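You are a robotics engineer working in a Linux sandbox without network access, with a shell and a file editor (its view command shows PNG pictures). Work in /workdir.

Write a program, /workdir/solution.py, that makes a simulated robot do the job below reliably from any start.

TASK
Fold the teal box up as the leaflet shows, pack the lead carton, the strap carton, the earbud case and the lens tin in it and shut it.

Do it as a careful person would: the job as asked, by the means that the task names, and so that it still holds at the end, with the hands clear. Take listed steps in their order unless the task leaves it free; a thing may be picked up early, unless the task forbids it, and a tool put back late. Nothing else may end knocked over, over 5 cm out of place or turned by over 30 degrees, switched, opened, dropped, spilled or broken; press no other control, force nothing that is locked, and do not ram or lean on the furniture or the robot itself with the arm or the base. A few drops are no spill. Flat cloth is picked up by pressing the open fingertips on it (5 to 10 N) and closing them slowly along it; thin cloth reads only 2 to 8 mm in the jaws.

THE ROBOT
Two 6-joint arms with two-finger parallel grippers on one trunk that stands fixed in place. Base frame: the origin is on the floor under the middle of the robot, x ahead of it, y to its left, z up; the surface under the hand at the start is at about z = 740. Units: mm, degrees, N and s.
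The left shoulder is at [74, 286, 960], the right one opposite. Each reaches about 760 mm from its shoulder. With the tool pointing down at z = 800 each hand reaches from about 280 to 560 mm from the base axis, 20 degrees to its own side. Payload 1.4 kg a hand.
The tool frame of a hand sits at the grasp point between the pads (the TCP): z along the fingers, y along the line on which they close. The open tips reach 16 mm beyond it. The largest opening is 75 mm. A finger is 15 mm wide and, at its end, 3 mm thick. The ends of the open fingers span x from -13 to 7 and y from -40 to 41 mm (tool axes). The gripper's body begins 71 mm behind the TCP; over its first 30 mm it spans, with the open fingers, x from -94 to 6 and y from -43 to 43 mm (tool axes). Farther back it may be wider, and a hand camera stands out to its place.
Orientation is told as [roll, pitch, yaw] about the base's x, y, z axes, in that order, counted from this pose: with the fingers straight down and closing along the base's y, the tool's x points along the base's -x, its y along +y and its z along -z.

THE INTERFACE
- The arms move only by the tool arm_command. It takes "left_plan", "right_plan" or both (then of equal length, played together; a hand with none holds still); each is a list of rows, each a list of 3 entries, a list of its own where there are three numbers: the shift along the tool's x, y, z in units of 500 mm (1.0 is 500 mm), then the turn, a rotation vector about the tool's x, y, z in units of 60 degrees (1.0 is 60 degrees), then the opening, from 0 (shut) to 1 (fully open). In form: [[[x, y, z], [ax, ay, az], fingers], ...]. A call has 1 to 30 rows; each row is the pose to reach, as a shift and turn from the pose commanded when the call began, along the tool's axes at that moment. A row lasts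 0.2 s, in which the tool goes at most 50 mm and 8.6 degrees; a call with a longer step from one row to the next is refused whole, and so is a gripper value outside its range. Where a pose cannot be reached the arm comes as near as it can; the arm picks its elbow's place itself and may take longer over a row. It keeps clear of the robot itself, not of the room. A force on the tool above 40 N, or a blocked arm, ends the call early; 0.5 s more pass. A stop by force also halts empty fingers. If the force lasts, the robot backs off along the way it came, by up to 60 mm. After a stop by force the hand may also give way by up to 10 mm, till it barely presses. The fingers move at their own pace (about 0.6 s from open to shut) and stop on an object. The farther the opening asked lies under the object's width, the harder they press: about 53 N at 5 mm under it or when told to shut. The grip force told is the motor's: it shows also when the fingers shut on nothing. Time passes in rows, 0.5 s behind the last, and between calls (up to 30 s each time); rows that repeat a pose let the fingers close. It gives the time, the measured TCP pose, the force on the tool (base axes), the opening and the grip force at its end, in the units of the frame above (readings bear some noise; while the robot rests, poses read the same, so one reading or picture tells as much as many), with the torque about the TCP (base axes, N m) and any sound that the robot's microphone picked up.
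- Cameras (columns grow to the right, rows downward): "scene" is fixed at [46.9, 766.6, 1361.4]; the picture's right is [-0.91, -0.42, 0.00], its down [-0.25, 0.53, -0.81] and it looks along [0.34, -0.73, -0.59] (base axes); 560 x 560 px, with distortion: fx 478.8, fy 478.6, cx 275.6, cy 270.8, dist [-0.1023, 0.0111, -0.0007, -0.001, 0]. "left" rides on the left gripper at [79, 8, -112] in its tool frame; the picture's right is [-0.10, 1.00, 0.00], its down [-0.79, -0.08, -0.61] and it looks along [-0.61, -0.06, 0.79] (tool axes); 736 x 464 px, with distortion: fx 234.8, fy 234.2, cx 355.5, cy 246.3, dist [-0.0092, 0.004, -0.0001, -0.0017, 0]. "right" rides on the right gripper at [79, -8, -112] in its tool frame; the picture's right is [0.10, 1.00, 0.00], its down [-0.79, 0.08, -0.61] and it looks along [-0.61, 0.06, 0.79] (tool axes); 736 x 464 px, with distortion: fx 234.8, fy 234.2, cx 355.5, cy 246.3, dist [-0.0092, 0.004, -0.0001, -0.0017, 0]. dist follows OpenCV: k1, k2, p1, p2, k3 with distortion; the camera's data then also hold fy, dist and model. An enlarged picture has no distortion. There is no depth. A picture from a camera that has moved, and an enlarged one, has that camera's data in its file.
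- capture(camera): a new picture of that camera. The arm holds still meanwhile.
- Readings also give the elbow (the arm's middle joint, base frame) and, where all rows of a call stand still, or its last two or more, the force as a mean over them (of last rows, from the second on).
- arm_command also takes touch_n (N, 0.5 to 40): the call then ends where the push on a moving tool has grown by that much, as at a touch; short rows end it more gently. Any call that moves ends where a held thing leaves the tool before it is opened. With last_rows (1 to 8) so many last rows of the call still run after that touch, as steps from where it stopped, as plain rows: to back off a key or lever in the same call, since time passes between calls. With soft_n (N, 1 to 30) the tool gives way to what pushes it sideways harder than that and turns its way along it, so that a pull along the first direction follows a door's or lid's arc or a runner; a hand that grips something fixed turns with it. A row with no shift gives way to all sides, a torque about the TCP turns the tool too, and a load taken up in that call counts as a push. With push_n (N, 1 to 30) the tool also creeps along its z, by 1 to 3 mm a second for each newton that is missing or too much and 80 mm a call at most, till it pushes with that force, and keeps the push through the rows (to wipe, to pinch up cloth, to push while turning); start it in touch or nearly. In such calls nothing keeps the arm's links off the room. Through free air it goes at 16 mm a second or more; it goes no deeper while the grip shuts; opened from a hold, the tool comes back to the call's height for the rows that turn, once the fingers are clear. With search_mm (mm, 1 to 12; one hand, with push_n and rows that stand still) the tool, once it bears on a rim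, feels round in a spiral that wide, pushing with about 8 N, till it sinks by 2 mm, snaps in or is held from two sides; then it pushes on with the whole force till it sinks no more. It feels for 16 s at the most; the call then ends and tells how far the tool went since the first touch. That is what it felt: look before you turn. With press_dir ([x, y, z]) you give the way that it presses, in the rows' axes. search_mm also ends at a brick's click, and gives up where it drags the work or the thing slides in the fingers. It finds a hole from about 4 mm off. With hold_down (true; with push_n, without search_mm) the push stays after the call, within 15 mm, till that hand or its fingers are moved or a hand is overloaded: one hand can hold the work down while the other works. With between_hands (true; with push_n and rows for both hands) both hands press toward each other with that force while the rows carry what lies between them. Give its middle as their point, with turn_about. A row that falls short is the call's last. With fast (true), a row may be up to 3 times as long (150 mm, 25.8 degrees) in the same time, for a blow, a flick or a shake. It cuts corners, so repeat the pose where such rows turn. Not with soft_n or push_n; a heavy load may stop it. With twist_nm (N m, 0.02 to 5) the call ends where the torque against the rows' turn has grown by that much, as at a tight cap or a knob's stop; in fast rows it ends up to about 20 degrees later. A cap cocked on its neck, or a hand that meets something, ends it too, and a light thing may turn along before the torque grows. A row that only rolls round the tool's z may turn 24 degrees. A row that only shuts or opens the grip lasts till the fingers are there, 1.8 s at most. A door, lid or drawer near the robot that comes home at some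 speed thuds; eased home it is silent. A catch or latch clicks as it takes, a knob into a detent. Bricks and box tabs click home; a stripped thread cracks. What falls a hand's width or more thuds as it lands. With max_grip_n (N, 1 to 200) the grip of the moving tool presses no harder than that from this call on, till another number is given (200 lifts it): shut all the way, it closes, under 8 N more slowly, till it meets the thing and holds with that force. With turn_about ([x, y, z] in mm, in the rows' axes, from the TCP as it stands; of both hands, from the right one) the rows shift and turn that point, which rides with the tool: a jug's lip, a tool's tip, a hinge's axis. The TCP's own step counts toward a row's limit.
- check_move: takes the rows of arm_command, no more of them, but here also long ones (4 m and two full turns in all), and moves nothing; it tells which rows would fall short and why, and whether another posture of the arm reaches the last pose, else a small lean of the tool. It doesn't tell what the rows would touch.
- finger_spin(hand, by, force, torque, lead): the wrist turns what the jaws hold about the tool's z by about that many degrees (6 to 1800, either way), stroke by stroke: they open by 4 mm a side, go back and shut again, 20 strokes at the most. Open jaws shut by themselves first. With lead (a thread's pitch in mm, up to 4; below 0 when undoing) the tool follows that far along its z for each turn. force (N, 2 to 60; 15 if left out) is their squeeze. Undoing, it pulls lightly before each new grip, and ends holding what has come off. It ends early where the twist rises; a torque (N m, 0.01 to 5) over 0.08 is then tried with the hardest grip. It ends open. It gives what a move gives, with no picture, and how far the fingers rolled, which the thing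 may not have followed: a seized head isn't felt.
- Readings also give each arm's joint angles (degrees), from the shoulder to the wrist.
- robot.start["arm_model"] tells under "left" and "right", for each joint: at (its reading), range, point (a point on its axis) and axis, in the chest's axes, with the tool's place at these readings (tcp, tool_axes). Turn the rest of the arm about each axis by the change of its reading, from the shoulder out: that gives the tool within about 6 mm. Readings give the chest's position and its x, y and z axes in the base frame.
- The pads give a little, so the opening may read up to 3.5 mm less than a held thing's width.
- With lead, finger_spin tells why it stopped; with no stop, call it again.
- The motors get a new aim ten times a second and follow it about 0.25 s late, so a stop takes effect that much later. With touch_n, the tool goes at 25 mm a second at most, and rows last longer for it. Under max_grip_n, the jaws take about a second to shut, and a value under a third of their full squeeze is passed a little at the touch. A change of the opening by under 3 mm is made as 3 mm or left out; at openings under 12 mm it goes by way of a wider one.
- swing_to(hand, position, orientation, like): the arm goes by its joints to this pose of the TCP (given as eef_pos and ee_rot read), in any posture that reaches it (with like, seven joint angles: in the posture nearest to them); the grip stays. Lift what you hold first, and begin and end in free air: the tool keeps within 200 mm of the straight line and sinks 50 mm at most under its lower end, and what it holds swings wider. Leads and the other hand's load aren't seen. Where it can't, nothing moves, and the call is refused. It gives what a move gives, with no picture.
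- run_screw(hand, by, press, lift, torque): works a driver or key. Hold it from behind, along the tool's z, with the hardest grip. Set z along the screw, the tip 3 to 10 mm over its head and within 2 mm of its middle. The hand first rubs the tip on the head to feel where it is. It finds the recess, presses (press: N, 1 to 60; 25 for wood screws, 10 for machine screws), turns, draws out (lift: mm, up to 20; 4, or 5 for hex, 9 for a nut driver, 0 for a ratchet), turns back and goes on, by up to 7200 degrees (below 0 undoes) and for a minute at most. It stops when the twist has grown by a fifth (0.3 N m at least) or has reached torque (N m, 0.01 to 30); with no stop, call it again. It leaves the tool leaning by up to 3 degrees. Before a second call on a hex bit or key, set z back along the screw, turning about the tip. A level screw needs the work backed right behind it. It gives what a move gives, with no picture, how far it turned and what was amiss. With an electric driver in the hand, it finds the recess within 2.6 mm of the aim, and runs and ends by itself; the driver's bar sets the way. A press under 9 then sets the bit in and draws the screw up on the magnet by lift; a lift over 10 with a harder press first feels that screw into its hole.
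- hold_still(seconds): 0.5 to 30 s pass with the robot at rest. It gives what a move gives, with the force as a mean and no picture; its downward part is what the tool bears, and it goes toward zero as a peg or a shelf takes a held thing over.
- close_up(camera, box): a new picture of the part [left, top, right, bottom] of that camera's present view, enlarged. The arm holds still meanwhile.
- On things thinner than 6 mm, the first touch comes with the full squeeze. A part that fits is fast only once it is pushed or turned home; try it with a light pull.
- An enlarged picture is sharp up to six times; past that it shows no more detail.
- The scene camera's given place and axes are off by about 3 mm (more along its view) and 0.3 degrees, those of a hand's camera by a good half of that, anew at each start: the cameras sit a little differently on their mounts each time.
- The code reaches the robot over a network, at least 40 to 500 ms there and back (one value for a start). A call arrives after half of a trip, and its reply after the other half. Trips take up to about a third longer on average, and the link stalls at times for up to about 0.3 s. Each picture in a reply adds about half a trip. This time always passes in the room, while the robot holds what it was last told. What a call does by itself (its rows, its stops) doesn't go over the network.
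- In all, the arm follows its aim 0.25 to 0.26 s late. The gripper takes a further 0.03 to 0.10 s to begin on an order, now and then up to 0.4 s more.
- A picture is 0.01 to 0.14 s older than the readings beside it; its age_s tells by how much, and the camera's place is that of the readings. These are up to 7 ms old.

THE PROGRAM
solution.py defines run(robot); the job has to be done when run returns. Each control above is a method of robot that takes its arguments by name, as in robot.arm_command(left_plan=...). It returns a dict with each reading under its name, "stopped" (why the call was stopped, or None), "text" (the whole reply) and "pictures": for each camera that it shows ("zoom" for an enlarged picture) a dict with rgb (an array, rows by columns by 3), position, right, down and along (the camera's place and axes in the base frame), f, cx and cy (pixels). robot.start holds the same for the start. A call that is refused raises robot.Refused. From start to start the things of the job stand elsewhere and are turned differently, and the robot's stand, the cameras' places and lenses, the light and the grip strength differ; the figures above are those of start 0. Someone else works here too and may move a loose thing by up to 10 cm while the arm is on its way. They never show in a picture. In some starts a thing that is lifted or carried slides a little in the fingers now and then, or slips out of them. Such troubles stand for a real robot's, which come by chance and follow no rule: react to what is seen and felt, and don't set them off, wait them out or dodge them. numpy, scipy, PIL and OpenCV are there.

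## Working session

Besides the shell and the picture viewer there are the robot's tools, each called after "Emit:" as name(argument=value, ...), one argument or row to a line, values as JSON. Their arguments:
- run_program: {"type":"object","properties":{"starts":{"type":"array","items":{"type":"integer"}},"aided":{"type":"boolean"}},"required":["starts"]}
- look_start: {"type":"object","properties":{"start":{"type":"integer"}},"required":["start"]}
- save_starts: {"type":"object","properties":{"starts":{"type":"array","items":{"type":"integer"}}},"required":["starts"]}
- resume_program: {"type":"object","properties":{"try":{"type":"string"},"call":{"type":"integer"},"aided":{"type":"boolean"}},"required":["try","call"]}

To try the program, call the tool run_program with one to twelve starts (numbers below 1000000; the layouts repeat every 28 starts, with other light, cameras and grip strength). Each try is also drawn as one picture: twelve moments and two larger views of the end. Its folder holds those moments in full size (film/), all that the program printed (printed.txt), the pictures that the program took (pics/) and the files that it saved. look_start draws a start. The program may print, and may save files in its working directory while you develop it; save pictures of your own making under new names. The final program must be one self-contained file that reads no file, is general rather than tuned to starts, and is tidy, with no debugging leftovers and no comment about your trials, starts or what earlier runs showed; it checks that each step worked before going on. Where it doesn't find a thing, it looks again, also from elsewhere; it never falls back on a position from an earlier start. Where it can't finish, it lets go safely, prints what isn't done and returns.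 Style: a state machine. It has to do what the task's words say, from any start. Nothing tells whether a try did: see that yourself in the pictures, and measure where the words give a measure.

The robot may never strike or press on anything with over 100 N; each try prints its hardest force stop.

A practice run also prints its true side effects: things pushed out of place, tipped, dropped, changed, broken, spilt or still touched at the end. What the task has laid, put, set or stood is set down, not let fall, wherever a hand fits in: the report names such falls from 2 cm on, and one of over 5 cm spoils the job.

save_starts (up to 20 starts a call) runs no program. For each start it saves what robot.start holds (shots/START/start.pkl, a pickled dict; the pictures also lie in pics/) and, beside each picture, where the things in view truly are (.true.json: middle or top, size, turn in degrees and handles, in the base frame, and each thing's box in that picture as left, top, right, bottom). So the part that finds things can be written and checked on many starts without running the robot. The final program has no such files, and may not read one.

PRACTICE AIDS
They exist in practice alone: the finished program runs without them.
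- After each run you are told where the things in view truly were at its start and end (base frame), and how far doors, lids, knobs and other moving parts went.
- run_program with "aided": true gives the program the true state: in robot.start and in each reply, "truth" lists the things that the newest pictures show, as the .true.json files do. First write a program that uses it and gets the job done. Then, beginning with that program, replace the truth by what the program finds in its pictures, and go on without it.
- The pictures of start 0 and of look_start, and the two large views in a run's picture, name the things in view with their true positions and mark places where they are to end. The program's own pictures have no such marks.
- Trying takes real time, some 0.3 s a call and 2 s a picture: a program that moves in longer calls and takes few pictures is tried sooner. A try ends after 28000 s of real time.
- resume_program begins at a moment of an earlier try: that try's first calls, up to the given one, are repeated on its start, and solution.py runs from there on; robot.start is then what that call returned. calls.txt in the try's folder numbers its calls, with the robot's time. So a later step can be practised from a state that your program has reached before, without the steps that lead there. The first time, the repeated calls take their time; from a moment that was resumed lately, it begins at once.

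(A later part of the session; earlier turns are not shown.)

```bash
cd /workdir; ls; wc -l src/* ; ls runs | tail -5; cat src/a_geom.py src/b_arms.py
```

```text
dev
pics
runs
shots
solution.py
src
start0
tmp
  102 src/a_geom.py
  261 src/b_arms.py
  407 src/c_sight.py
  221 src/d_bench.py
  549 src/e_folds.py
  247 src/f_things.py
  107 src/g_shut.py
   64 src/h_job.py
 1958 total
102_start0
102_start26
103_start0
103_start1
103_start26
from collections import namedtuple
from itertools import product

import cv2
import numpy as np
from scipy.ndimage import map_coordinates
from scipy.spatial.transform import Rotation

TABLE_Z = 740.0
U, V, W = np.eye(3)
ZERO = np.zeros(3)
TOOL_DOWN = np.diag([-1.0, 1.0, -1.0])
HANDS = ("left", "right")


class Trouble(Exception):
    """A step cannot be done or did not work."""


# ---------------------------------------------------------------- geometry

def vec(*values):
    return np.array(values, float)


def unit(a):
    return a / np.linalg.norm(a)


def sin(deg):
    return np.sin(np.radians(deg))


def cos(deg):
    return np.cos(np.radians(deg))


def wrap(deg, period=360.0):
    return (deg + period / 2) % period - period / 2


def from_rotvec(deg):
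    return cv2.Rodrigues(np.radians(np.asarray(deg, float)))[0]


def to_rotvec(R):
    return np.degrees(Rotation.from_matrix(R).as_rotvec())


def turn(axis, deg):
    return from_rotvec(unit(np.asarray(axis, float)) * deg)


def heading(direction):
    return np.degrees(np.arctan2(direction[1], direction[0]))


def tool(yaw, pitch=0.0, roll=0.0):
    """Tool axes for the angles in which the robot reads its orientation."""
    return turn(W, yaw) @ turn(V, pitch) @ turn(U, roll) @ TOOL_DOWN


class Frame:
    """A rigid placement: local coordinates to outer ones."""

    def __init__(self, R=np.eye(3), t=ZERO):
        self.R, self.t = np.array(R, float), np.array(t, float)

    def __call__(self, points):
        return np.asarray(points, float) @ self.R.T + self.t

    def __matmul__(self, other):
        return Frame(self.R @ other.R, self(other.t))

    def inverse(self):
        return Frame(self.R.T, -self.R.T @ self.t)

    @staticmethod
    def about(point, R):
        return Frame(R, point - R @ point)

    @staticmethod
    def on_table(x, y, yaw):
        return Frame(turn(W, yaw), (x, y, TABLE_Z))

    @property
    def yaw(self):
        return heading(self.R[:, 0])


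WORLD = Frame()


def apart(a, b):
    """Distance and angle between two frames."""
    return np.linalg.norm(b.t - a.t), np.linalg.norm(to_rotvec(b.R @ a.R.T))


def between(a, b, share):
    return Frame(from_rotvec(share * to_rotvec(b.R @ a.R.T)) @ a.R, a.t + share * (b.t - a.t))


# -------------------------------------------------------------------- arms

JOINTS = [0, 1, 3, 4, 5, 6]                       # the readings that belong to moving joints
JOINT_PLAY = vec(0.27, 1.05, 0.8, 0.78, 0.78, 0.75)  # degrees by which friction holds a joint back
JOINT_SAG = vec(0.0, 0.1, 0.17, 0.05, 0.1, 0.0)
JOINT_STIFFNESS = vec(80, 80, 80, 11, 11, 11)     # N m / rad
STRAIGHT_ELBOW = 30.0
SPARE = vec(5, 5, 26, 6, 6, 6)                    # joint travel that a plan leaves unused
MOST_BEND = vec(105, 23)                          # mm and degrees by which a command may lead the tool
HULL = vec((0, 0, 0), (79, 0, -112), (-60, 0, -90), (0, 0, -185))   # TCP, camera, gripper, wrist
STAND = vec(205, 180, 230, 200)                   # how near in x these may come to the robot's stand
PARKED = vec(20, -20, 75, 30, 90, 0)              # high up, out of the scene camera's view
TIP = 16.0                                        # fingertips beyond the TCP
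OPEN = 75.0

# A way point: the middle between the fingertips, the tool axes, the opening, the force that the
# hand is to exert and its point of attack seen from that middle. None keeps the last value.
At = namedtuple("At", "tip R gap push lever", defaults=(None, None, None, None, ZERO))


class Chain:
    """Kinematics of one arm, from the model that the robot tells."""

    def __init__(self, model, chest):
        self.zero = np.array(model["at"])[JOINTS]
        self.low, self.high = np.array(model["range"], float)[JOINTS].T
        self.low[2] = STRAIGHT_ELBOW
        self.points = chest(np.array(model["point"])[JOINTS])
        self.axes = np.array([unit(chest.R @ a) for a in np.array(model["axis"])[JOINTS]])
        axes = Rotation.from_matrix(np.array(model["tool_axes"]).T).as_matrix()
        self.tcp = chest @ Frame(axes, model["tcp"])

    def forward(self, q):
        """The TCP's frame, and each joint's point and axis."""
        R, t, points, axes = np.eye(3), ZERO, [], []
        for point, axis, angle in zip(self.points, self.axes, q - self.zero):
            points.append(R @ point + t)
            axes.append(R @ axis)
            Q = from_rotvec(axis * angle)
            R, t = R @ Q, t + R @ (point - Q @ point)
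        return Frame(R, t) @ self.tcp, np.array(points), np.array(axes)

    def inverse(self, goal, q, margin=1.0):
        """Joint angles near q for a TCP frame, and how far they miss it."""
        for _ in range(30):
            tcp, points, axes = self.forward(q)
            miss = np.r_[goal.t - tcp.t, np.radians(to_rotvec(goal.R @ tcp.R.T)) * 200]
            if np.linalg.norm(miss) < 0.1:
                break
            J = np.vstack([np.cross(axes, tcp.t - points).T, axes.T * 200])
            step = np.degrees(np.linalg.solve(J.T @ J + 25 * np.eye(6), J.T @ miss))
            q = np.clip(q + step * min(1, 20 / np.abs(step).max()), self.low + margin, self.high - np.minimum(margin, 6))
        return q, np.linalg.norm(miss)

    def solve(self, goal, margin=1.0):
        """Like inverse, from the usual elbow-up posture."""
        shoulder = self.points[0]
        bearing = heading(goal.t - shoulder)
        roll = wrap(heading(goal.R[:, 1]) - 90 - bearing)
        mirror = np.sign(shoulder[1])
        return self.inverse(goal, vec(-mirror * bearing, 40, 95, 35, 90, np.clip(mirror * roll, -110, 110)), margin)


class Arm:
    """One arm: what it is meant to do, what it was told, and what it reads."""

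    def __init__(self, name, reading):
        self.name = name
        chest = Frame(np.array(reading["chest axes"]).T, reading["chest position"])
        self.chain = Chain(reading["arm_model"][name], chest)
        self.error = Frame()        # base frame to this arm's own idea of it
        self.gap = OPEN
        self.read(reading)
        self.told = self.tcp
        self.start_over()

    def read(self, reading):
        roll, pitch, yaw = reading[self.name + "_ee_rot"]
        self.tcp = Frame(tool(yaw, pitch, roll), reading[self.name + "_eef_pos"])
        self.joints = np.array(reading[self.name + "_joint angles"])[JOINTS]
        self.force = np.array(reading[self.name + "_wrist_force"])
        self.opening = reading[self.name + "_finger_gap"]
        self.squeeze = reading[self.name + "_finger_force"]

    def start_over(self):
        self.aim = self.joints
        self.sense, self.trim, self.load = np.zeros(6), np.zeros(6), np.zeros(6)

    def tip_in(self, frame, tcp=None):
        """The frame of the fingertips' middle, as measured, in the given frame."""
        return (self.error @ frame).inverse() @ (tcp or self.tcp) @ Frame(t=W * TIP)

    def aim_in(self, frame):
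        return self.tip_in(frame, self.chain.forward(self.aim)[0])

    def tcp_for(self, frame, tip, R):
        return self.error @ frame @ Frame(R, tip - TIP * R[:, 2])

    def row(self, q, load, gap):
        """The pose to tell so that the soft, sticky joints come to q and exert the load."""
        self.sense = np.clip(self.sense + (q - self.aim) / 0.12, -1, 1)
        self.aim, self.load, self.gap = q, load, gap
        tcp, points, axes = self.chain.forward(q)
        torque = np.cross(axes, (tcp(W * TIP) - points) / 1000) @ load[:3] + axes @ load[3:]
        bend = np.degrees(torque / JOINT_STIFFNESS)
        bend /= max(1.0, *(apart(tcp, self.chain.forward(q + bend)[0]) / MOST_BEND))
        told = q + JOINT_PLAY * self.sense - JOINT_SAG + self.trim + bend
        return self.chain.forward(np.clip(told, self.chain.low + 0.5, self.chain.high - 0.5))[0], gap

    def stations(self, frame, way):
        """Fingertip frame, load and opening: now and at each way point."""
        result = [(self.aim_in(frame), self.load, self.gap)]
        for at in way:
            now, load, gap = result[-1]
            if at.push is not None:
                load = np.r_[frame.R @ at.push, frame.R @ np.cross(at.lever, at.push) / 1000]
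            result.append((Frame(now.R if at.R is None else at.R, now.t if at.tip is None else at.tip),
                           load, gap if at.gap is None else at.gap))
        return result

    def along(self, frame, stations, counts):
        """Joint angles, loads and openings for straight lines between the stations."""
        q, steps = self.aim, []
        for (now, load, gap), (goal, new_load, new_gap), count in zip(stations, stations[1:], counts):
            for s in np.arange(1, count + 1) / count:
                tip = between(now, goal, s)
                q, miss = self.chain.inverse(self.tcp_for(frame, tip.t, tip.R), q)
                if miss > 6:
                    raise Trouble(f"the {self.name} hand cannot reach {frame(tip.t).round()}")
                steps.append((q, load + s * (new_load - load), gap + s * (new_gap - gap) if new_gap else 0.0))
        return steps

    def reaches(self, frame, way):
        """Whether all way points are in reach, clear of the stand and with some joint travel to spare."""
        goals = [self.tcp_for(frame, at.tip, at.R) for at in way]
        return all(self.clear(goal) for goal in goals) and all(self.chain.solve(goal, SPARE)[1] < 1 for goal in goals)

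    @staticmethod
    def clear(tcp):
        x, _, z = tcp(HULL).T
        return (x + 0.4 * np.maximum(812 - z, 0) > STAND).all()

    def across(self, frame, at):
        """The same for a swing by the joints, through free air."""
        goal = self.tcp_for(frame, at.tip, at.R)
        q, miss = self.chain.solve(goal)
        if miss > 6:
            raise Trouble(f"the {self.name} hand cannot reach {goal.t.round()}")
        return self.by_joints(q, self.gap if at.gap is None else at.gap)

    def by_joints(self, q, gap):
        count = int(np.ceil(max(np.abs(q - self.aim) / vec(4, 4, 4, 6, 6, 7)) + 1e-6))
        return [(self.aim + s * (q - self.aim), np.zeros(6), gap) for s in np.arange(1, count + 1) / count]


class Arms:
    """Sends the motions of both arms and takes their pictures."""

    def __init__(self, robot):
        self.robot = robot
        self.left, self.right = (Arm(name, robot.start) for name in HANDS)
        self.clicks = 0

    def call(self, control, **arguments):
        try:
            reply = getattr(self.robot, control)(**arguments)
        except self.robot.Refused as refusal:
            raise Trouble(f"the robot refused: {refusal}") from None
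        if "left_eef_pos" in reply:
            self.left.read(reply)
            self.right.read(reply)
        self.clicks += str(reply.get("heard")).count("click")
        return reply

    def move(self, frame, ways, speed=20.0, spin=6.0, **options):
        """Lead the arms of the dict through their way points, in step; speeds are per row."""
        stations = {arm: arm.stations(frame, way) for arm, way in ways.items()}
        counts = np.ones(max(map(len, ways.values())), int)
        for own in stations.values():
            for k, ((now, load, _), (goal, new_load, _)) in enumerate(zip(own, own[1:])):
                shift, swing = apart(now, goal)
                rows = max(shift / speed, swing / spin, np.linalg.norm((new_load - load)[:3]) / 5)
                counts[k] = max(counts[k], np.ceil(rows - 1e-3))
        self.play({arm: arm.along(frame, own, counts) for arm, own in stations.items()}, **options)

    def swing(self, frame, goals):
        self.play({arm: arm.across(frame, at) for arm, at in goals.items()})

    def settle(self, arm):
        """Take out what the joints' friction has left of a move."""
        miss = arm.aim - arm.joints
        off = np.abs(miss) > vec(0.12, 0.12, 0.15, 0.35, 0.35, 0.6)
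        if off.any():
            onward = off & (miss * arm.sense > 0.9 * np.abs(miss))
            arm.trim = np.where(onward, miss, 0.0)
            arm.sense = np.where(off, np.sign(miss), arm.sense)
            self.play({arm: [(arm.aim, arm.load, arm.gap)] * 2})
            arm.trim = np.zeros(6)

    def insist(self, arm, most):
        """Push on, by so many newtons at most, till the fingertips are where they are meant to be."""
        aim, points, axes = arm.chain.forward(arm.aim)
        levers = np.cross(axes, aim(W * TIP) - points)
        give = levers.T @ (levers / JOINT_STIFFNESS[:, None]) / 1000
        more = np.linalg.solve(give, aim(W * TIP) - arm.tcp(W * TIP))
        more /= max(1.0, np.linalg.norm(more) / most)
        self.play({arm: [(arm.aim, arm.load + np.r_[more, ZERO], arm.gap)] * 2})

    def play(self, steps, **options):
        rows = self.short_rows({arm: [arm.row(*step) for step in own] for arm, own in self.eased(steps).items()})
        for first in range(0, len(rows), 30):
            part, plans = rows[first:first + 30], {}
            for arm in steps:
                back = arm.told.inverse()
                plans[arm.name + "_plan"] = [[(back(pose.t) / 500).tolist(), (to_rotvec(back.R @ pose.R) / 60).tolist(),
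                                              float(np.clip(gap / OPEN, 0, 1))]
                                             for pose, gap in (row[arm] for row in part)]
            reply = self.call("arm_command", **plans, **options)
            why = reply["stopped"] or next((line for line in reply["text"].splitlines() if "out of reach" in line), None)
            for arm in steps:
                arm.told = arm.tcp if why else part[-1][arm][0]
            if why:
                raise Trouble(f"a move ended early: {why}")

    def anchor(self, arm):
        """Tell the arm its pose outright, so that both agree on it after a move that ended early."""
        roll, pitch, yaw = Rotation.from_matrix(arm.told.R @ TOOL_DOWN).as_euler("xyz", degrees=True)
        self.call("swing_to", hand=arm.name, position=arm.told.t.tolist(), orientation=[roll, pitch, yaw])

    @staticmethod
    def eased(steps):
        """The steps, divided where a stretched arm would move its joints fast under a load."""
        last, result = {arm: (arm.aim, arm.load) for arm in steps}, {arm: [] for arm in steps}
        for k in range(max(map(len, steps.values()))):
            goal = {arm: own[min(k, len(own) - 1)] for arm, own in steps.items()}
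            count = 1 + int(max(np.abs(q - last[arm][0])[1:3].max() / np.interp(q[2], (60, 100), (1.0, 3.5))
                                * (np.linalg.norm(load[:3]) > 8) for arm, (q, load, _) in goal.items()))
            for arm, (q, load, gap) in goal.items():
                result[arm] += [(q + s * (last[arm][0] - q), load + s * (last[arm][1] - load), gap)
                                for s in np.arange(count)[::-1] / count]
                last[arm] = q, load
        return result

    @staticmethod
    def short_rows(poses):
        """Rows for all arms together, none longer than the robot takes them."""
        last, rows = {arm: arm.told for arm in poses}, []
        for k in range(max(map(len, poses.values()))):
            goal = {arm: own[min(k, len(own) - 1)] for arm, own in poses.items()}
            count = int(np.max([vec(*apart(last[arm], goal[arm][0])) / (48, 8.4) for arm in poses])) + 1
            rows += [{arm: (between(last[arm], pose, s), gap) for arm, (pose, gap) in goal.items()}
                     for s in np.arange(1, count + 1) / count]
            last = {arm: pose for arm, (pose, _) in goal.items()}
        return rows

    def picture(self, camera, box=None):
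        if box is None:
            return Picture(self.call("capture", camera=camera)["pictures"][camera])
        return Picture(self.call("close_up", camera=camera, box=[float(b) for b in box])["pictures"]["zoom"])
```

```bash
cd /workdir; cat src/c_sight.py
```

```text
# ----------------------------------------------------------------- pictures

class Picture:
    """A picture with its camera."""

    def __init__(self, data):
        self.rgb = data["rgb"]
        self.height, self.width = self.rgb.shape[:2]
        self.camera = Frame(np.array([data["right"], data["down"], data["along"]]).T, data["position"])
        self.focal = vec(data["f"], data.get("fy", data["f"]))
        self.centre = vec(data["cx"], data["cy"])
        self.dist = np.array(data.get("dist", np.zeros(5)), float)
        smooth = cv2.GaussianBlur(self.rgb.astype(np.float32), (0, 0), 0.6)
        self.teal = (smooth[..., 1:].mean(-1) - smooth[..., 0]) / (smooth.mean(-1) + 12)
        grey = (np.abs(self.teal - 0.04) < 0.19) & (smooth.mean(-1) < 95)
        self.veil = cv2.morphologyEx(grey.astype(np.float32), cv2.MORPH_OPEN, np.ones((5, 5)))     # the grippers

    def project(self, points):
        local = (np.asarray(points, float) - self.camera.t) @ self.camera.R
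        depth = np.maximum(local[..., 2], 1.0)
        x, y = local[..., 0] / depth, local[..., 1] / depth
        k1, k2, p1, p2, k3 = self.dist
        r2 = x * x + y * y
        k = 1 + k1 * r2 + k2 * r2 ** 2 + k3 * r2 ** 3
        bent = np.stack([x * k + 2 * p1 * x * y + p2 * (r2 + 2 * x * x),
                         y * k + p1 * (r2 + 2 * y * y) + 2 * p2 * x * y], -1)
        return np.where((r2 < 4)[..., None], bent * self.focal + self.centre, -1e4)

    def rays(self, pixels):
        K = np.array([[self.focal[0], 0, self.centre[0]], [0, self.focal[1], self.centre[1]], [0, 0, 1]])
        flat = cv2.undistortPoints(np.asarray(pixels, float).reshape(-1, 1, 2), K, self.dist)[:, 0]
        return np.c_[flat, np.ones(len(flat))] @ self.camera.R.T

    def holds(self, pixels, border=3):
        x, y = pixels[..., 0], pixels[..., 1]
        return (x > border) & (x < self.width - border) & (y > border) & (y < self.height - border)

    def tints(self):
        """Masks of the colours that matter, judged against the wood of the table."""
        r, g, b = np.log(cv2.GaussianBlur(self.rgb.astype(np.float32), (0, 0), 0.8) + 2).transpose(2, 0, 1)
        wood = (np.abs(r - g - 0.32) < 0.22) & (np.abs(b - g + 0.45) < 0.25) & (g > 3.8)
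        red, blue, level = (c - np.median(c[wood] if wood.any() else c) for c in (r - g, b - g, g))
        grey = (blue > 0.16) & (np.abs(red + 0.26) < 0.18)
        return {"yellow": (blue < -0.35) & (np.abs(red + 0.05) < 0.25) & (level > -1.2),
                "pink": (blue > 0.2) & (red > -0.04) & (level > -1.2), "pale": grey & (level > -0.4),
                "robot": (blue > 0.1) & (red > -0.5) & (level <= -0.4), "wood": wood}

    def from_above(self, plane, reach):
        """A function that maps a mask of the picture on a plane, with a cell for each millimetre."""
        x, y = np.meshgrid(np.arange(-reach[0], reach[0]), np.arange(-reach[1], reach[1]))
        pixels = np.float32(self.project(plane(np.stack([x, y, 0 * x], -1))))
        return lambda mask, outside=0: cv2.remap(np.float32(mask), pixels, None, cv2.INTER_LINEAR, borderValue=outside) > 0.5

    @staticmethod
    def sample(image, pixels):
        return map_coordinates(image, [pixels[..., 1], pixels[..., 0]], order=1, mode="nearest")


def climb(merit, start, steps):
    """A summit of the merit near the start, and its height; the steps are halved three times."""
    best, height = np.array(start, float), merit(*start)
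    for scale in (1, 0.5, 0.25, 0.125):
        risen = True
        while risen:
            risen = False
            for step in np.r_[np.diag(steps), -np.diag(steps)] * scale:
                found = merit(*(best + step))
                if found > height:
                    best, height, risen = best + step, found, True
    return best, height


def hull_of(points):
    return cv2.convexHull(np.float32(points)[:, :2].copy())[:, 0]


def depth_in(points, point):
    """How far a point lies within the hull of the points, seen from above; below 0 outside of it."""
    return cv2.pointPolygonTest(hull_of(points), (float(point[0]), float(point[1])), True)


def filled(shape, *polygons):
    canvas = np.zeros(shape, np.uint8)
    for polygon in polygons:
        cv2.fillPoly(canvas, [np.round(np.clip(polygon, -2000, 2000) * 8).astype(np.int32)], 1, shift=3)
    return canvas > 0


# ------------------------------------------------------------------ the box
# Box frame: u across the blank, v towards the lid, w up from the table; origin under the
# middle of the bottom. Panels are given as they lie in the flat blank.

CARD = 2.7


class Panel:
    def __init__(self, parent, hinge, outward, outline, creases, holes=()):
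        self.parent, self.outward = parent, outward
        self.hinge = vec(*hinge, CARD / 2)
        self.axis = np.cross(outward, W)
        self.outline = np.array(outline, float)
        self.length = ((self.outline - hinge) @ outward[:2]).max()
        rim = np.array(self.rim_of(self.outline, creases, 1)
                       + [point for hole in holes for point in self.rim_of(np.array(hole), (), -1)])
        self.rim, self.normals, self.on_crease = rim[:, :3], rim[:, 3:6], rim[:, 6] > 0
        self.corner = self.outline.min(0) - 2
        self.mask = np.zeros(((self.outline.max(0) - self.corner + 2) * 2).astype(int)[::-1], np.uint8)
        cv2.fillPoly(self.mask, [np.round((np.array(line) - self.corner) * 2).astype(np.int32)
                                 for line in (outline, *holes)], 1)

    @staticmethod
    def rim_of(line, creases, side):
        ends = np.roll(line, -1, 0)
        side = side * np.sign((line[:, 0] * ends[:, 1] - line[:, 1] * ends[:, 0]).sum())
        rim = []
        for index, (a, b) in enumerate(zip(line, ends)):
            size = np.linalg.norm(b - a)
            along = (b - a) / size
            rim += [(*(a + along * s), CARD / 2, side * along[1], -side * along[0], 0, index in creases)
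                    for s in np.arange(2.5, size - 2.5, 4.0)]
        return rim

    def covers(self, points):
        cell = np.round((points[..., :2] - self.corner) * 2).astype(int)
        return self.mask[np.clip(cell[..., 1], 0, self.mask.shape[0] - 1),
                         np.clip(cell[..., 0], 0, self.mask.shape[1] - 1)] > 0


def blank_panels():
    def both(half):
        return half + [(-u, v) for u, v in half[::-1]]

    slots = [[(s * 34.7, -73.5), (s * 71.3, -73.5), (s * 71.3, -69), (s * 34.7, -69)] for s in (-1, 1)]
    panels = {
        "bottom": Panel(None, (0, 0), V, both([(96.6, -76.7), (96.6, 76.6)]), (0, 1, 2, 3), slots),
        "front": Panel("bottom", (0, -76.7), -V, both([(97, -76.7), (97, -129.7)]), (1, 3)),
        "top": Panel("front", (0, -129.7), -V, both([(93.2, -129.7), (93.2, -136.3)]), (1, 3)),
        "inner": Panel("top", (0, -136.3), -V, both([(93, -136.3), (90.3, -187.5), (70, -187.5), (68, -190.5),
                                                    (37, -190.5), (35.5, -187.5)]), (11,)),
        "back": Panel("bottom", (0, 76.6), V, both([(96, 76.6), (96, 129.7)]), (1, 3)),
        "lid": Panel("back", (0, 129.7), V, both([(92.3, 129.7), (92.3, 272.6)]), (0, 1, 2, 3)),
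        "flap": Panel("lid", (0, 272.6), V, both([(86.5, 272.6), (75, 314.5)]), (3,)),
    }
    wing = [(92.3, 135), (98, 136.5), (108.5, 141), (118.5, 151), (127.5, 165), (136.3, 183), (136.3, 245.7),
            (92.3, 263)]
    ear = [(98.7, 73.3), (146.7, 73.3), (146.7, 114), (136.8, 132.6), (98.7, 132.6)]
    for s, side in ((-1, "left"), (1, "right")):
        panels[f"{side} side"] = Panel("bottom", (s * 96.6, 0), s * U, [
            (s * 96.6, -73.3), (s * 148.5, -73.3), (s * 148.5, 73.3), (s * 96.6, 73.3)], (0, 2, 3))
        panels[f"{side} wing"] = Panel("lid", (s * 92.3, 210), s * U, [(s * u, v) for u, v in wing], (7,))
        for e, end in ((-1, "front"), (1, "back")):
            panels[f"{side} {end} ear"] = Panel(f"{side} side", (s * 122, e * 73.3), e * V,
                                                [(s * u, e * v) for u, v in ear], (0,))
    return panels


PANELS = blank_panels()
HINGES = [name for name in PANELS if name != "bottom"]
LOCKED = {"front": 90, "top": 83, "inner": 97, "left side": 90, "right side": 90, "left front ear": 90, "right front ear": 90}
RIM_PANEL = np.concatenate([[k] * len(p.rim) for k, p in enumerate(PANELS.values())])
RIM_CREASE = np.concatenate([p.on_crease for p in PANELS.values()])


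def panel_frames(pose, angles):
    """For each panel, where its points in the flat blank have got to."""
    frames = {"bottom": pose}
    for name in HINGES:
        panel = PANELS[name]
        frames[name] = frames[panel.parent] @ Frame.about(panel.hinge, turn(panel.axis, angles[name]))
    return frames


def card_in_the_way(frames, eye, points):
    """Per panel and point: where the ray from the eye meets the panel, 1 being the point itself."""
    hits = np.full((len(PANELS), len(points)), np.inf)
    for k, (name, panel) in enumerate(PANELS.items()):
        back = frames[name].inverse()
        start = back(eye)
        ray = back(points) - start
        share = (CARD / 2 - start[2]) / np.where(np.abs(ray[:, 2]) < 1e-6, 1e-6, ray[:, 2])
        met = (share > 0) & (share < 50)
        met[met] = panel.covers(start + share[met, None] * ray[met])
        hits[k, met] = share[met]
    return hits


Rim = namedtuple("Rim", "points pixels across panel")


def visible_rim(picture, frames):
    """The points of the card's rim at which the picture should change from teal to something else."""
    eye = picture.camera.t
    points, normals, faces = [], [], []
    for name, panel in PANELS.items():
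        frame = frames[name]
        face = frame.R[:, 2] * np.sign((eye - frame(panel.hinge)) @ frame.R[:, 2])
        points.append(frame(panel.rim) + face * CARD / 2)
        normals.append(panel.normals @ frame.R.T)
        faces.append(np.tile(face, (len(panel.rim), 1)))
    points, normals, faces = map(np.concatenate, (points, normals, faces))
    sight = eye - points
    distance = np.linalg.norm(sight, axis=1)
    sight /= distance[:, None]
    pixels = picture.project(points)
    tangent = picture.project(points + np.cross(faces, normals)) - pixels
    across = tangent[:, ::-1] * (1, -1) / (np.linalg.norm(tangent, axis=1)[:, None] + 1e-9)
    stretch = ((picture.project(points + normals) - pixels) * across).sum(1)
    across *= np.sign(stretch)[:, None]
    scale = picture.focal[0] / distance
    facing, cut = (faces * sight).sum(1), (normals * sight).sum(1)
    beyond = points + normals * np.clip(1.6 / (np.abs(stretch) + 1e-6), 1.2, 12)[:, None] - faces * CARD / 2
    hits = card_in_the_way(frames, eye, np.r_[points - normals - faces * CARD / 2, beyond])
    hits[RIM_PANEL, np.arange(len(points))] = np.inf
    hidden, behind = hits.min(0).reshape(2, -1)
    shows_cut = ~RIM_CREASE & (cut * CARD * scale > 1.2) & (behind > 1.01)
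    seen = picture.holds(pixels) & (hidden > 0.995)
    own = seen & (facing > np.where(RIM_CREASE, 0.01, 0.1)) & (np.isinf(behind) | shows_cut)
    other = seen & shows_cut & np.isfinite(behind) & (cut * CARD * scale > 2.5)
    far_side = points[other] - faces[other] * CARD
    return Rim(np.r_[points[own], far_side], np.r_[pixels[own], picture.project(far_side)],
               np.r_[across[own], -across[other]], np.r_[RIM_PANEL[own], RIM_PANEL[other]])


def find_edges(picture, rim, reach):
    """For each rim point, the offset in pixels to the nearest place where the teal ends, or nan."""
    offsets = np.arange(-reach - 3, reach + 4.01, 0.5)
    pixels = rim.pixels[:, None] + rim.across[:, None] * offsets[:, None]
    profile = picture.sample(picture.teal, pixels)
    drop = profile[:, 4:-8] - profile[:, 8:-4]
    before, at, after = drop[:, :-2], drop[:, 1:-1], drop[:, 2:]
    veiled = picture.sample(picture.veil, pixels[:, 13:-1]) > 0.5
    edge = (at >= before) & (at > after) & (at > 0.15) & (profile[:, 3:-11] > 0.25) & ~veiled
    places = offsets[7:-7]
    nearest = np.where(edge, np.abs(places), np.inf).argmin(1)
    pick = np.arange(len(nearest)), nearest
    curve = np.minimum(before[pick] - 2 * at[pick] + after[pick], -1e-6)
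    return np.where(edge[pick], places[nearest] + 0.25 * (before[pick] - after[pick]) / curve, np.nan)


def unveiled(picture, rim):
    """Which rim points are not behind the robot."""
    inside, outside = rim.pixels - 2 * rim.across, rim.pixels + 3 * rim.across
    return (np.abs(picture.sample(picture.teal, inside) - 0.07) > 0.2) & (picture.sample(picture.veil, outside) < 0.5)


def moved_by(name):
    """Which panels turn with a hinge."""
    def below(panel):
        return panel is not None and (panel == name or below(PANELS[panel].parent))
    return np.array([below(panel) for panel in PANELS])


MOVED_BY = {name: moved_by(name) for name in HINGES}
Fit = namedtuple("Fit", "pose angles matched share")


def fit_box(picture, pose, angles, loose, ignore, reaches):
    """Fit the box's pose, and the loose hinges' angles, to the edges in a picture."""
    angles, first, total = dict(angles), dict(angles), np.zeros(6)
    ignored = np.any([MOVED_BY[name] for name in ignore] + [np.zeros(len(PANELS), bool)], 0)
    for reach in reaches:
        for _ in range(2):
            frames = panel_frames(pose, angles)
            rim = visible_rim(picture, frames)
            rim = Rim(*(part[~ignored[rim.panel]] for part in rim))
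            offsets = find_edges(picture, rim, reach)
            found = ~np.isnan(offsets)
            if found.sum() < 12:
                return Fit(pose, angles, 0, 0.0)
            points, pixels, across, panel = (part[found] for part in rim)
            offsets, middle = offsets[found], points.mean(0)
            motions = [np.tile(axis, (len(points), 1)) for axis in np.eye(3)]
            motions += [np.cross(axis, points - middle) * np.radians(1) for axis in np.eye(3)]
            for name in loose:
                frame, own = frames[name], PANELS[name]
                motions.append(np.cross(frame.R @ own.axis, points - frame(own.hinge))
                               * np.radians(1) * MOVED_BY[name][panel, None])
            J = np.array([((picture.project(points + 0.1 * m) - pixels) * across).sum(1) * 10 for m in motions]).T
            doubt = np.r_[25, 25, 6, 2, 2, 8, np.full(len(loose), 4.0)]
            prior = (reach / doubt) ** 2
            gone = np.r_[total, [angles[name] - first[name] for name in loose]]
            step = np.zeros(len(doubt))
            for _ in range(3):
                weight = 1 / (1 + ((offsets - J @ step) / (reach / 4)) ** 2)
                step = np.linalg.solve(J.T @ (J * weight[:, None]) + np.diag(prior),
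                                       J.T @ (weight * offsets) - prior * gone)
            total += step[:6]
            pose = Frame(t=step[:3]) @ Frame.about(middle, from_rotvec(step[3:6])) @ pose
            for name, change in zip(loose, step[6:]):
                angles[name] += change
    matched = int((np.abs(offsets) < 1.2).sum())
    return Fit(pose, angles, matched, matched / max(matched, unveiled(picture, rim).sum(), 1))


def agreement(picture, pose, angles, reach=3):
    """Rim points that the picture confirms, less those that it refutes."""
    rim = visible_rim(picture, panel_frames(pose, angles))
    closeness = np.nan_to_num(1 - (find_edges(picture, rim, reach) / (reach + 1)) ** 2)
    return closeness.sum() - 0.5 * ((closeness == 0) & unveiled(picture, rim)).sum()


def springy(angles):
    """The hinges of panels that neither lie on the table nor are held by the locked front wall."""
    def raised(name):
        return name != "bottom" and (abs(angles[name]) > 5 or raised(PANELS[name].parent))

    return [name for name in HINGES if raised(name) and not (angles["top"] > 70 and name in LOCKED)]


def measure_box(picture, pose, angles, ranges):
    """Like fit_box, for hinges of which no more is known than a range of angles."""
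    loose = [name for name in springy(angles) if name not in ranges]
    pose = fit_box(picture, pose, angles, [], ranges, (24, 16)).pose
    pose, angles, *_ = fit_box(picture, pose, angles, loose, ranges, (12, 8, 5, 3))
    expected = dict(angles)

    def best(names, step, reach):
        def merit(values):
            trial = dict(zip(names, values))
            return agreement(picture, pose, {**angles, **trial}, reach) - 0.03 * sum(abs(trial[n] - expected[n]) for n in names)
        return zip(names, max(product(*(np.arange(ranges[n][0], ranges[n][1] + 1, step) for n in names)), key=merit))

    for first, second in zip(ranges, list(ranges)[1:]):
        if MOVED_BY[first][list(PANELS).index(second)] and min(np.ptp(ranges[first]), np.ptp(ranges[second])) > 45:
            angles.update(best((first, second), 5.0, 6))
    for name in ranges:
        angles.update(best((name,), 2.0, 3))
    return fit_box(picture, pose, angles, loose + list(ranges), [], (4, 3, 2))


def card_outlines(angles):
    return [frame(np.insert(PANELS[name].outline, 2, CARD / 2, 1)) for name, frame in panel_frames(WORLD, angles).items()]


def find_box(picture, angles, yaws):
    """The pose on the table in which the box best covers the largest patch of teal, and how well it does."""
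    teal = cv2.morphologyEx(np.uint8(picture.teal > 0.25), cv2.MORPH_OPEN, np.ones((3, 3)))
    count, labels, stats, _ = cv2.connectedComponentsWithStats(cv2.dilate(teal, np.ones((5, 5))))
    if count < 2:
        return None, 0.0
    teal = ((labels == 1 + stats[1:, 4].argmax()) & (teal > 0))[::2, ::2]
    outlines = card_outlines(angles)
    points, breaks = np.concatenate(outlines), np.cumsum([len(outline) for outline in outlines])[:-1]
    middle = (points.min(0) + points.max(0)) / 2

    def pose(x, y, yaw):
        return Frame.on_table(x, y, yaw) @ Frame(t=-middle * (1, 1, 0))

    def likeness(*place):
        shown = filled(teal.shape, *np.split(picture.project(pose(*place)(points)) / 2, breaks))
        return (shown & teal).sum() / (shown | teal).sum()

    ray = picture.rays(np.argwhere(teal).mean(0)[::-1] * 2)[0]
    x, y, _ = picture.camera.t + ray * (TABLE_Z + middle[2] - picture.camera.t[2]) / ray[2]
    place, merit = max((climb(likeness, (x, y, yaw), (12, 12, 8)) for yaw in yaws), key=lambda top: top[1])
    return pose(*place), merit


# --------------------------------------------------------------- the things

class Thing:
    """A thing to pack; its x runs along its longer side."""

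    def __init__(self, length, width, height, rounding, tint):
        self.length, self.width, self.height, self.tint = length, width, height, tint
        self.round = rounding * 2 == width
        self.outline = np.array([(np.sign(cos(corner + 45)) * (length / 2 - rounding) + rounding * cos(corner + arc),
                                  np.sign(sin(corner + 45)) * (width / 2 - rounding) + rounding * sin(corner + arc), 0)
                                 for corner in (0, 90, 180, 270) for arc in (0, 22, 45, 68, 90)])


THINGS = {"lead carton": Thing(66, 46, 20, 0, "yellow"), "strap carton": Thing(70, 36, 17, 0, "pink"),
          "earbud case": Thing(58, 38, 21, 11, "pale"), "lens tin": Thing(46, 46, 18, 23, "pale")}
Sighting = namedtuple("Sighting", "pose likeness")


def sightings(picture, thing, floor, reach):
    """Where the picture shows something like the thing, on the floor given and within reach of its origin."""
    view = picture.from_above(floor @ Frame(t=W * thing.height), reach)
    tints = picture.tints()
    own, hidden = view(tints[thing.tint]), view(tints["robot"], outside=1) & ~view(tints[thing.tint])
    own = cv2.morphologyEx(own.astype(np.uint8), cv2.MORPH_CLOSE, np.ones((5, 5)))
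    count, labels, stats, middles = cv2.connectedComponentsWithStats(cv2.morphologyEx(own, cv2.MORPH_OPEN, np.ones((9, 9))))
    eye, found = floor.inverse()(picture.camera.t), []
    for label in range(1, count):
        place, size, area = stats[label, :2], stats[label, 2:4], stats[label, 4]
        if not 0.3 < area / (thing.length * thing.width) < 3.5 or place.min() == 0 or (place + size - 2 * vec(*reach)).max() == 0:
            continue
        corner = np.maximum(middles[label].astype(int) - 75, 0)
        window = np.s_[corner[1]:corner[1] + 150, corner[0]:corner[0] + 150]
        blob = (cv2.dilate((labels[window] == label).astype(np.uint8), np.ones((7, 7))) & own[window]) > 0
        other, shift = (own[window] == 0) & ~hidden[window], vec(*reach) - corner

        def likeness(x, y, yaw):
            top = (thing.outline @ turn(W, yaw).T)[:, :2] + (x, y)
            foot = top + (eye[:2] - top) * thing.height / eye[2]
            face = filled(blob.shape, top + shift)
            whole = filled(blob.shape, hull_of(np.r_[top, foot] + shift))
            shown = face if thing.tint == "pale" else whole
            return (whole & blob).sum() / (blob.sum() + (shown & other).sum() + 0.25 * (shown & hidden[window]).sum())

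        first = middles[label] - reach
        (x, y, yaw), merit = max((climb(likeness, (*first, yaw), (6, 6, 10)) for yaw in (0, 60, 120)), key=lambda top: top[1])
        found.append(Sighting(floor @ Frame(turn(W, yaw), (x, y, 0)), merit))
    return found
```

```bash
cd /workdir; cat src/d_bench.py
```

```text
# ---------------------------------------------------------------- the bench

KEPT = 0.585            # share of a fold that a crease keeps
SETTING = 6.0           # seconds that it takes to set
CLEAR = 120.0           # height at which the fingertips pass over the walls
GRIND = 0.45            # friction of the card on the table


def leaning(camera_side, lean=0.0):
    """Fingers down, the camera on the given side, and the hand leaning to that side."""
    return tool(heading(camera_side) - 180, -lean)


def finger(tip, R, side, gap, push=ZERO):
    """The way point that puts the fingertip on the given side of the hand at tip."""
    half = R[:, 1] * np.sign(R[:, 1] @ side) * gap / 2
    return At(tip - half, R, gap, push, half)


def drawn_back(at, length):
    return at._replace(tip=at.tip - at.R[:, 2] * length)


class Bench:
    """The arms, and what is known of the table, the box and the things."""

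    def __init__(self, robot):
        self.arms = Arms(robot)
        self.left, self.right = self.arms.left, self.arms.right
        self.scene = Picture(robot.start["pictures"]["scene"])
        self.edge = None            # x of the table's near edge
        self.box = Frame(t=W * TABLE_Z)
        self.box_touched = False
        self.angles = dict.fromkeys(HINGES, 0.0)
        self.things = {}
        self.packed = set()

    def panel(self, name, **angles):
        """Where a panel is in the box's frame, with these hinges at other angles."""
        return panel_frames(WORLD, {**self.angles, **angles})[name]

    def in_box(self, at):
        """A way point of the base frame, in the box's frame."""
        return at._replace(tip=self.box.inverse()(at.tip), R=self.box.R.T @ at.R)

    def tip(self, arm):
        return arm.aim_in(self.box).t

    def own_side(self, arm):
        return V * np.sign(self.box.R[1, 1]) * (1 if arm is self.left else -1)

    def choose(self, arm, plan, options):
        """The first option for which the arm reaches all of the plan's way points."""
        for option in options:
            if arm.reaches(self.box, plan(option)):
                return option
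        raise Trouble(f"the {arm.name} hand cannot reach the place")

    # ---- moving

    def move(self, arm, *way, **options):
        self.arms.move(self.box, {arm: way}, **options)

    def wait(self, seconds=SETTING):
        self.arms.call("hold_still", seconds=seconds)

    def drawn_in(self, arm, at):
        """The way point, moved towards the shoulder or away from it as far as the arm needs."""
        home = unit((self.box.inverse()(arm.chain.points[0]) - at.tip) * (1, 1, 0))
        shift = self.choose(arm, lambda shift: [at._replace(tip=at.tip + home * shift)],
                            (0, 15, -15, 30, -30, 45, -45, 60, 80, 100))
        return at._replace(tip=at.tip + home * shift)

    def rise(self, arm, height=CLEAR):
        now = arm.aim_in(self.box)
        if now.t[2] < height - 10:
            self.move(arm, At(push=ZERO), self.drawn_in(arm, At(now.t + W * (height - now.t[2]), now.R)), speed=25)

    def travel(self, arm, at, height=CLEAR):
        """Up, over and down to a way point."""
        self.rise(arm, height)
        above = at._replace(tip=at.tip + W * max(height - at.tip[2], 0))
        self.arms.swing(self.box, {arm: self.drawn_in(arm, above)})
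        self.move(arm, at)

    def park(self, *arms):
        for arm in arms:
            self.rise(arm)
        steps = {arm: arm.by_joints(PARKED, arm.gap) for arm in arms if np.abs(arm.aim - PARKED).max() > 1}
        if steps:
            self.arms.play(steps)

    def let_all_go(self):
        """Open both hands where they are, draw them back and park them."""
        for arm in (self.right, self.left):
            arm.start_over()
            now = arm.aim_in(self.box)
            if arm.opening > 25 and arm.squeeze > 10:
                self.attempt(self.move, arm, At(now.t * (1, 1, 0) + W * 8), speed=8)
            if arm.opening > 0.5:
                self.attempt(self.move, arm, *[At(gap=min(OPEN, arm.opening + 22))] * 4, max_grip_n=200)
            now = arm.aim_in(self.box)
            if now.t[2] < 260:
                self.attempt(self.move, arm, drawn_back(At(now.t + W * 8, now.R), 50), speed=12)
                self.attempt(self.rise, arm, 230)
            self.attempt(self.arms.play, {arm: arm.by_joints(PARKED, arm.gap)})
            self.attempt(self.arms.anchor, arm)

    def attempt(self, action, *arguments, **options):
        try:
            action(*arguments, **options)
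        except Trouble:
            self.left.start_over()
            self.right.start_over()

    # ---- looking

    def overview(self, middle, reach):
        """An enlarged picture of the scene camera that takes in a part of the table."""
        self.park(self.left, self.right)
        corners = self.scene.project(middle + vec(*reach) * list(product((-1, 1), (-1, 1), (0, 1))))
        low, high = np.maximum(corners.min(0), 0), np.minimum(corners.max(0), self.scene.width)
        half = (high - low).max() / 2
        centre = np.clip((low + high) / 2, half, self.scene.width - half)
        return self.arms.picture("scene", [*(centre - half), *(centre + half)])

    def locate(self, ranges={}):
        """Find the box afresh, and the angles of the hinges given, with the scene camera."""
        self.park(self.left, self.right)
        self.scene = self.arms.picture("scene")
        yaws = range(0, 360, 45) if self.edge is None else self.box.yaw + vec(0, -35, 35)
        pose, merit = find_box(self.scene, self.angles, yaws)
        if merit < 0.4:
            raise Trouble("the box is not to be seen")
        picture = self.overview(pose(V * 50), (170, 240, 60))
        fit = measure_box(picture, pose, self.angles, ranges)
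        self.box, self.box_touched, self.angles = Frame.on_table(*fit.pose.t[:2], fit.pose.yaw), False, fit.angles
        self.left.error = self.right.error = WORLD

    def look(self, arm, ranges={}):
        """Find the box, and the angles of the hinges given, in a picture of that hand."""
        fit = measure_box(self.arms.picture(arm.name), arm.error @ self.box, self.angles, ranges)
        if fit.matched < 40 or fit.share < 0.5:
            raise Trouble(f"the {arm.name} hand does not see the box as expected")
        if self.box_touched:
            seen = arm.error.inverse() @ fit.pose
            self.box, self.box_touched = Frame.on_table(*seen.t[:2], seen.yaw), False
        arm.error, self.angles = fit.pose @ self.box.inverse(), fit.angles

    # ---- holding and shifting the box

    @staticmethod
    def check_grip(arm, thickness=CARD):
        if not -2.0 < arm.opening - thickness < 3.5 or arm.opening < 1:
            raise Trouble(f"the {arm.name} hand has not got the card between its pads")

    def bear_down(self, arm, at, force):
        """Press with that force where the hand stands; the readings correct the first guess."""
        self.move(arm, *[at._replace(push=-W * push) for push in (0, 0, 1, 2, 3.5, force * 0.8)], speed=3)
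        force = force * 0.8 + np.clip(force - arm.force[2], -8, 8)
        self.move(arm, At(push=-W * force, lever=at.lever))
        self.box_touched = True
        return force

    def press_on(self, arm, at, force):
        """Come down on the card along the fingers, and press; returns the force told."""
        self.travel(arm, drawn_back(at, 90), 100)
        self.look(arm)
        self.move(arm, at._replace(tip=at.tip + W * 12))
        return self.bear_down(arm, at, force)

    def hold(self, arm, spot, force, leans=(22, 27, 32, 16, 10)):
        """Hold the box down at a spot with the shut fingers; returns the force told."""
        def way(lean):
            at = At(spot + W * (CARD + 6 * sin(lean)), leaning(self.own_side(arm), lean), 0.0)
            return at, drawn_back(at, 90)

        return self.press_on(arm, way(self.choose(arm, way, leans))[0], force)

    def against(self, arm, way, holder, force, **options):
        """Lead one hand along the way while the holder takes up its push."""
        counter = [At(push=-W * force - 0.5 * at.push * (1, 1, 0)) for at in way]
        self.arms.move(self.box, {arm: way, holder: counter}, **options)
        self.box_touched = True

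    def slide(self, goal):
        """Slide the flat blank to a place, with the fingertips on its bottom; it does not turn that way."""
        arm, follows = self.left, 0.7       # the share of the hand's way that the card goes along
        for _ in range(5):
            start, distance = self.box.t, np.linalg.norm(goal - self.box.t)
            if distance < 18:
                return
            shift = self.box.R.T @ unit(goal - start) * min(distance / follows, 130)
            home = unit(self.box.inverse()(arm.chain.points[0]) * (1, 1, 0))

            def way(option):
                nearer, lean, bearing = option
                on = At(V * 25 + home * nearer + W * (CARD + 6 * sin(lean)), leaning(turn(W, bearing) @ home, lean), 0.0)
                return [on._replace(tip=on.tip + step) for step in (ZERO, shift, W * 80, shift + W * 80)]

            on, end = way(self.choose(arm, way, product((0, 40), (15, 25, 5, 33), (0, 30, -30))))[:2]
            down = self.press_on(arm, on, 10)
            self.move(arm, At(push=unit(shift) * GRIND * 10 - W * down), At(end.tip), At(push=-W * down), At(push=ZERO), speed=12)
            self.locate()
            follows = np.clip(np.linalg.norm(self.box.t - start) / np.linalg.norm(shift), 0.5, 1)
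        raise Trouble("the blank does not slide to its place")

    def on_the_way(self, at, goal):
        """Way points for a hand that holds the box and brings it to a pose."""
        count = int(max(vec(*apart(self.box, goal)) / (40, 12))) + 1
        steps = [self.box.inverse() @ between(self.box, goal, share) for share in np.arange(1, count + 1) / count]
        return [At(step(at.tip), step.R @ at.R, push=ZERO) for step in steps]

    def carry(self, arm, goal):
        """Bring the box to a pose over the table, by what the hand has in its grip."""
        held = arm.aim_in(self.box)
        self.move(arm, *self.on_the_way(At(held.t, held.R), goal), speed=12, spin=4)
        self.box, self.box_touched = goal, False
        self.arms.settle(arm)
```

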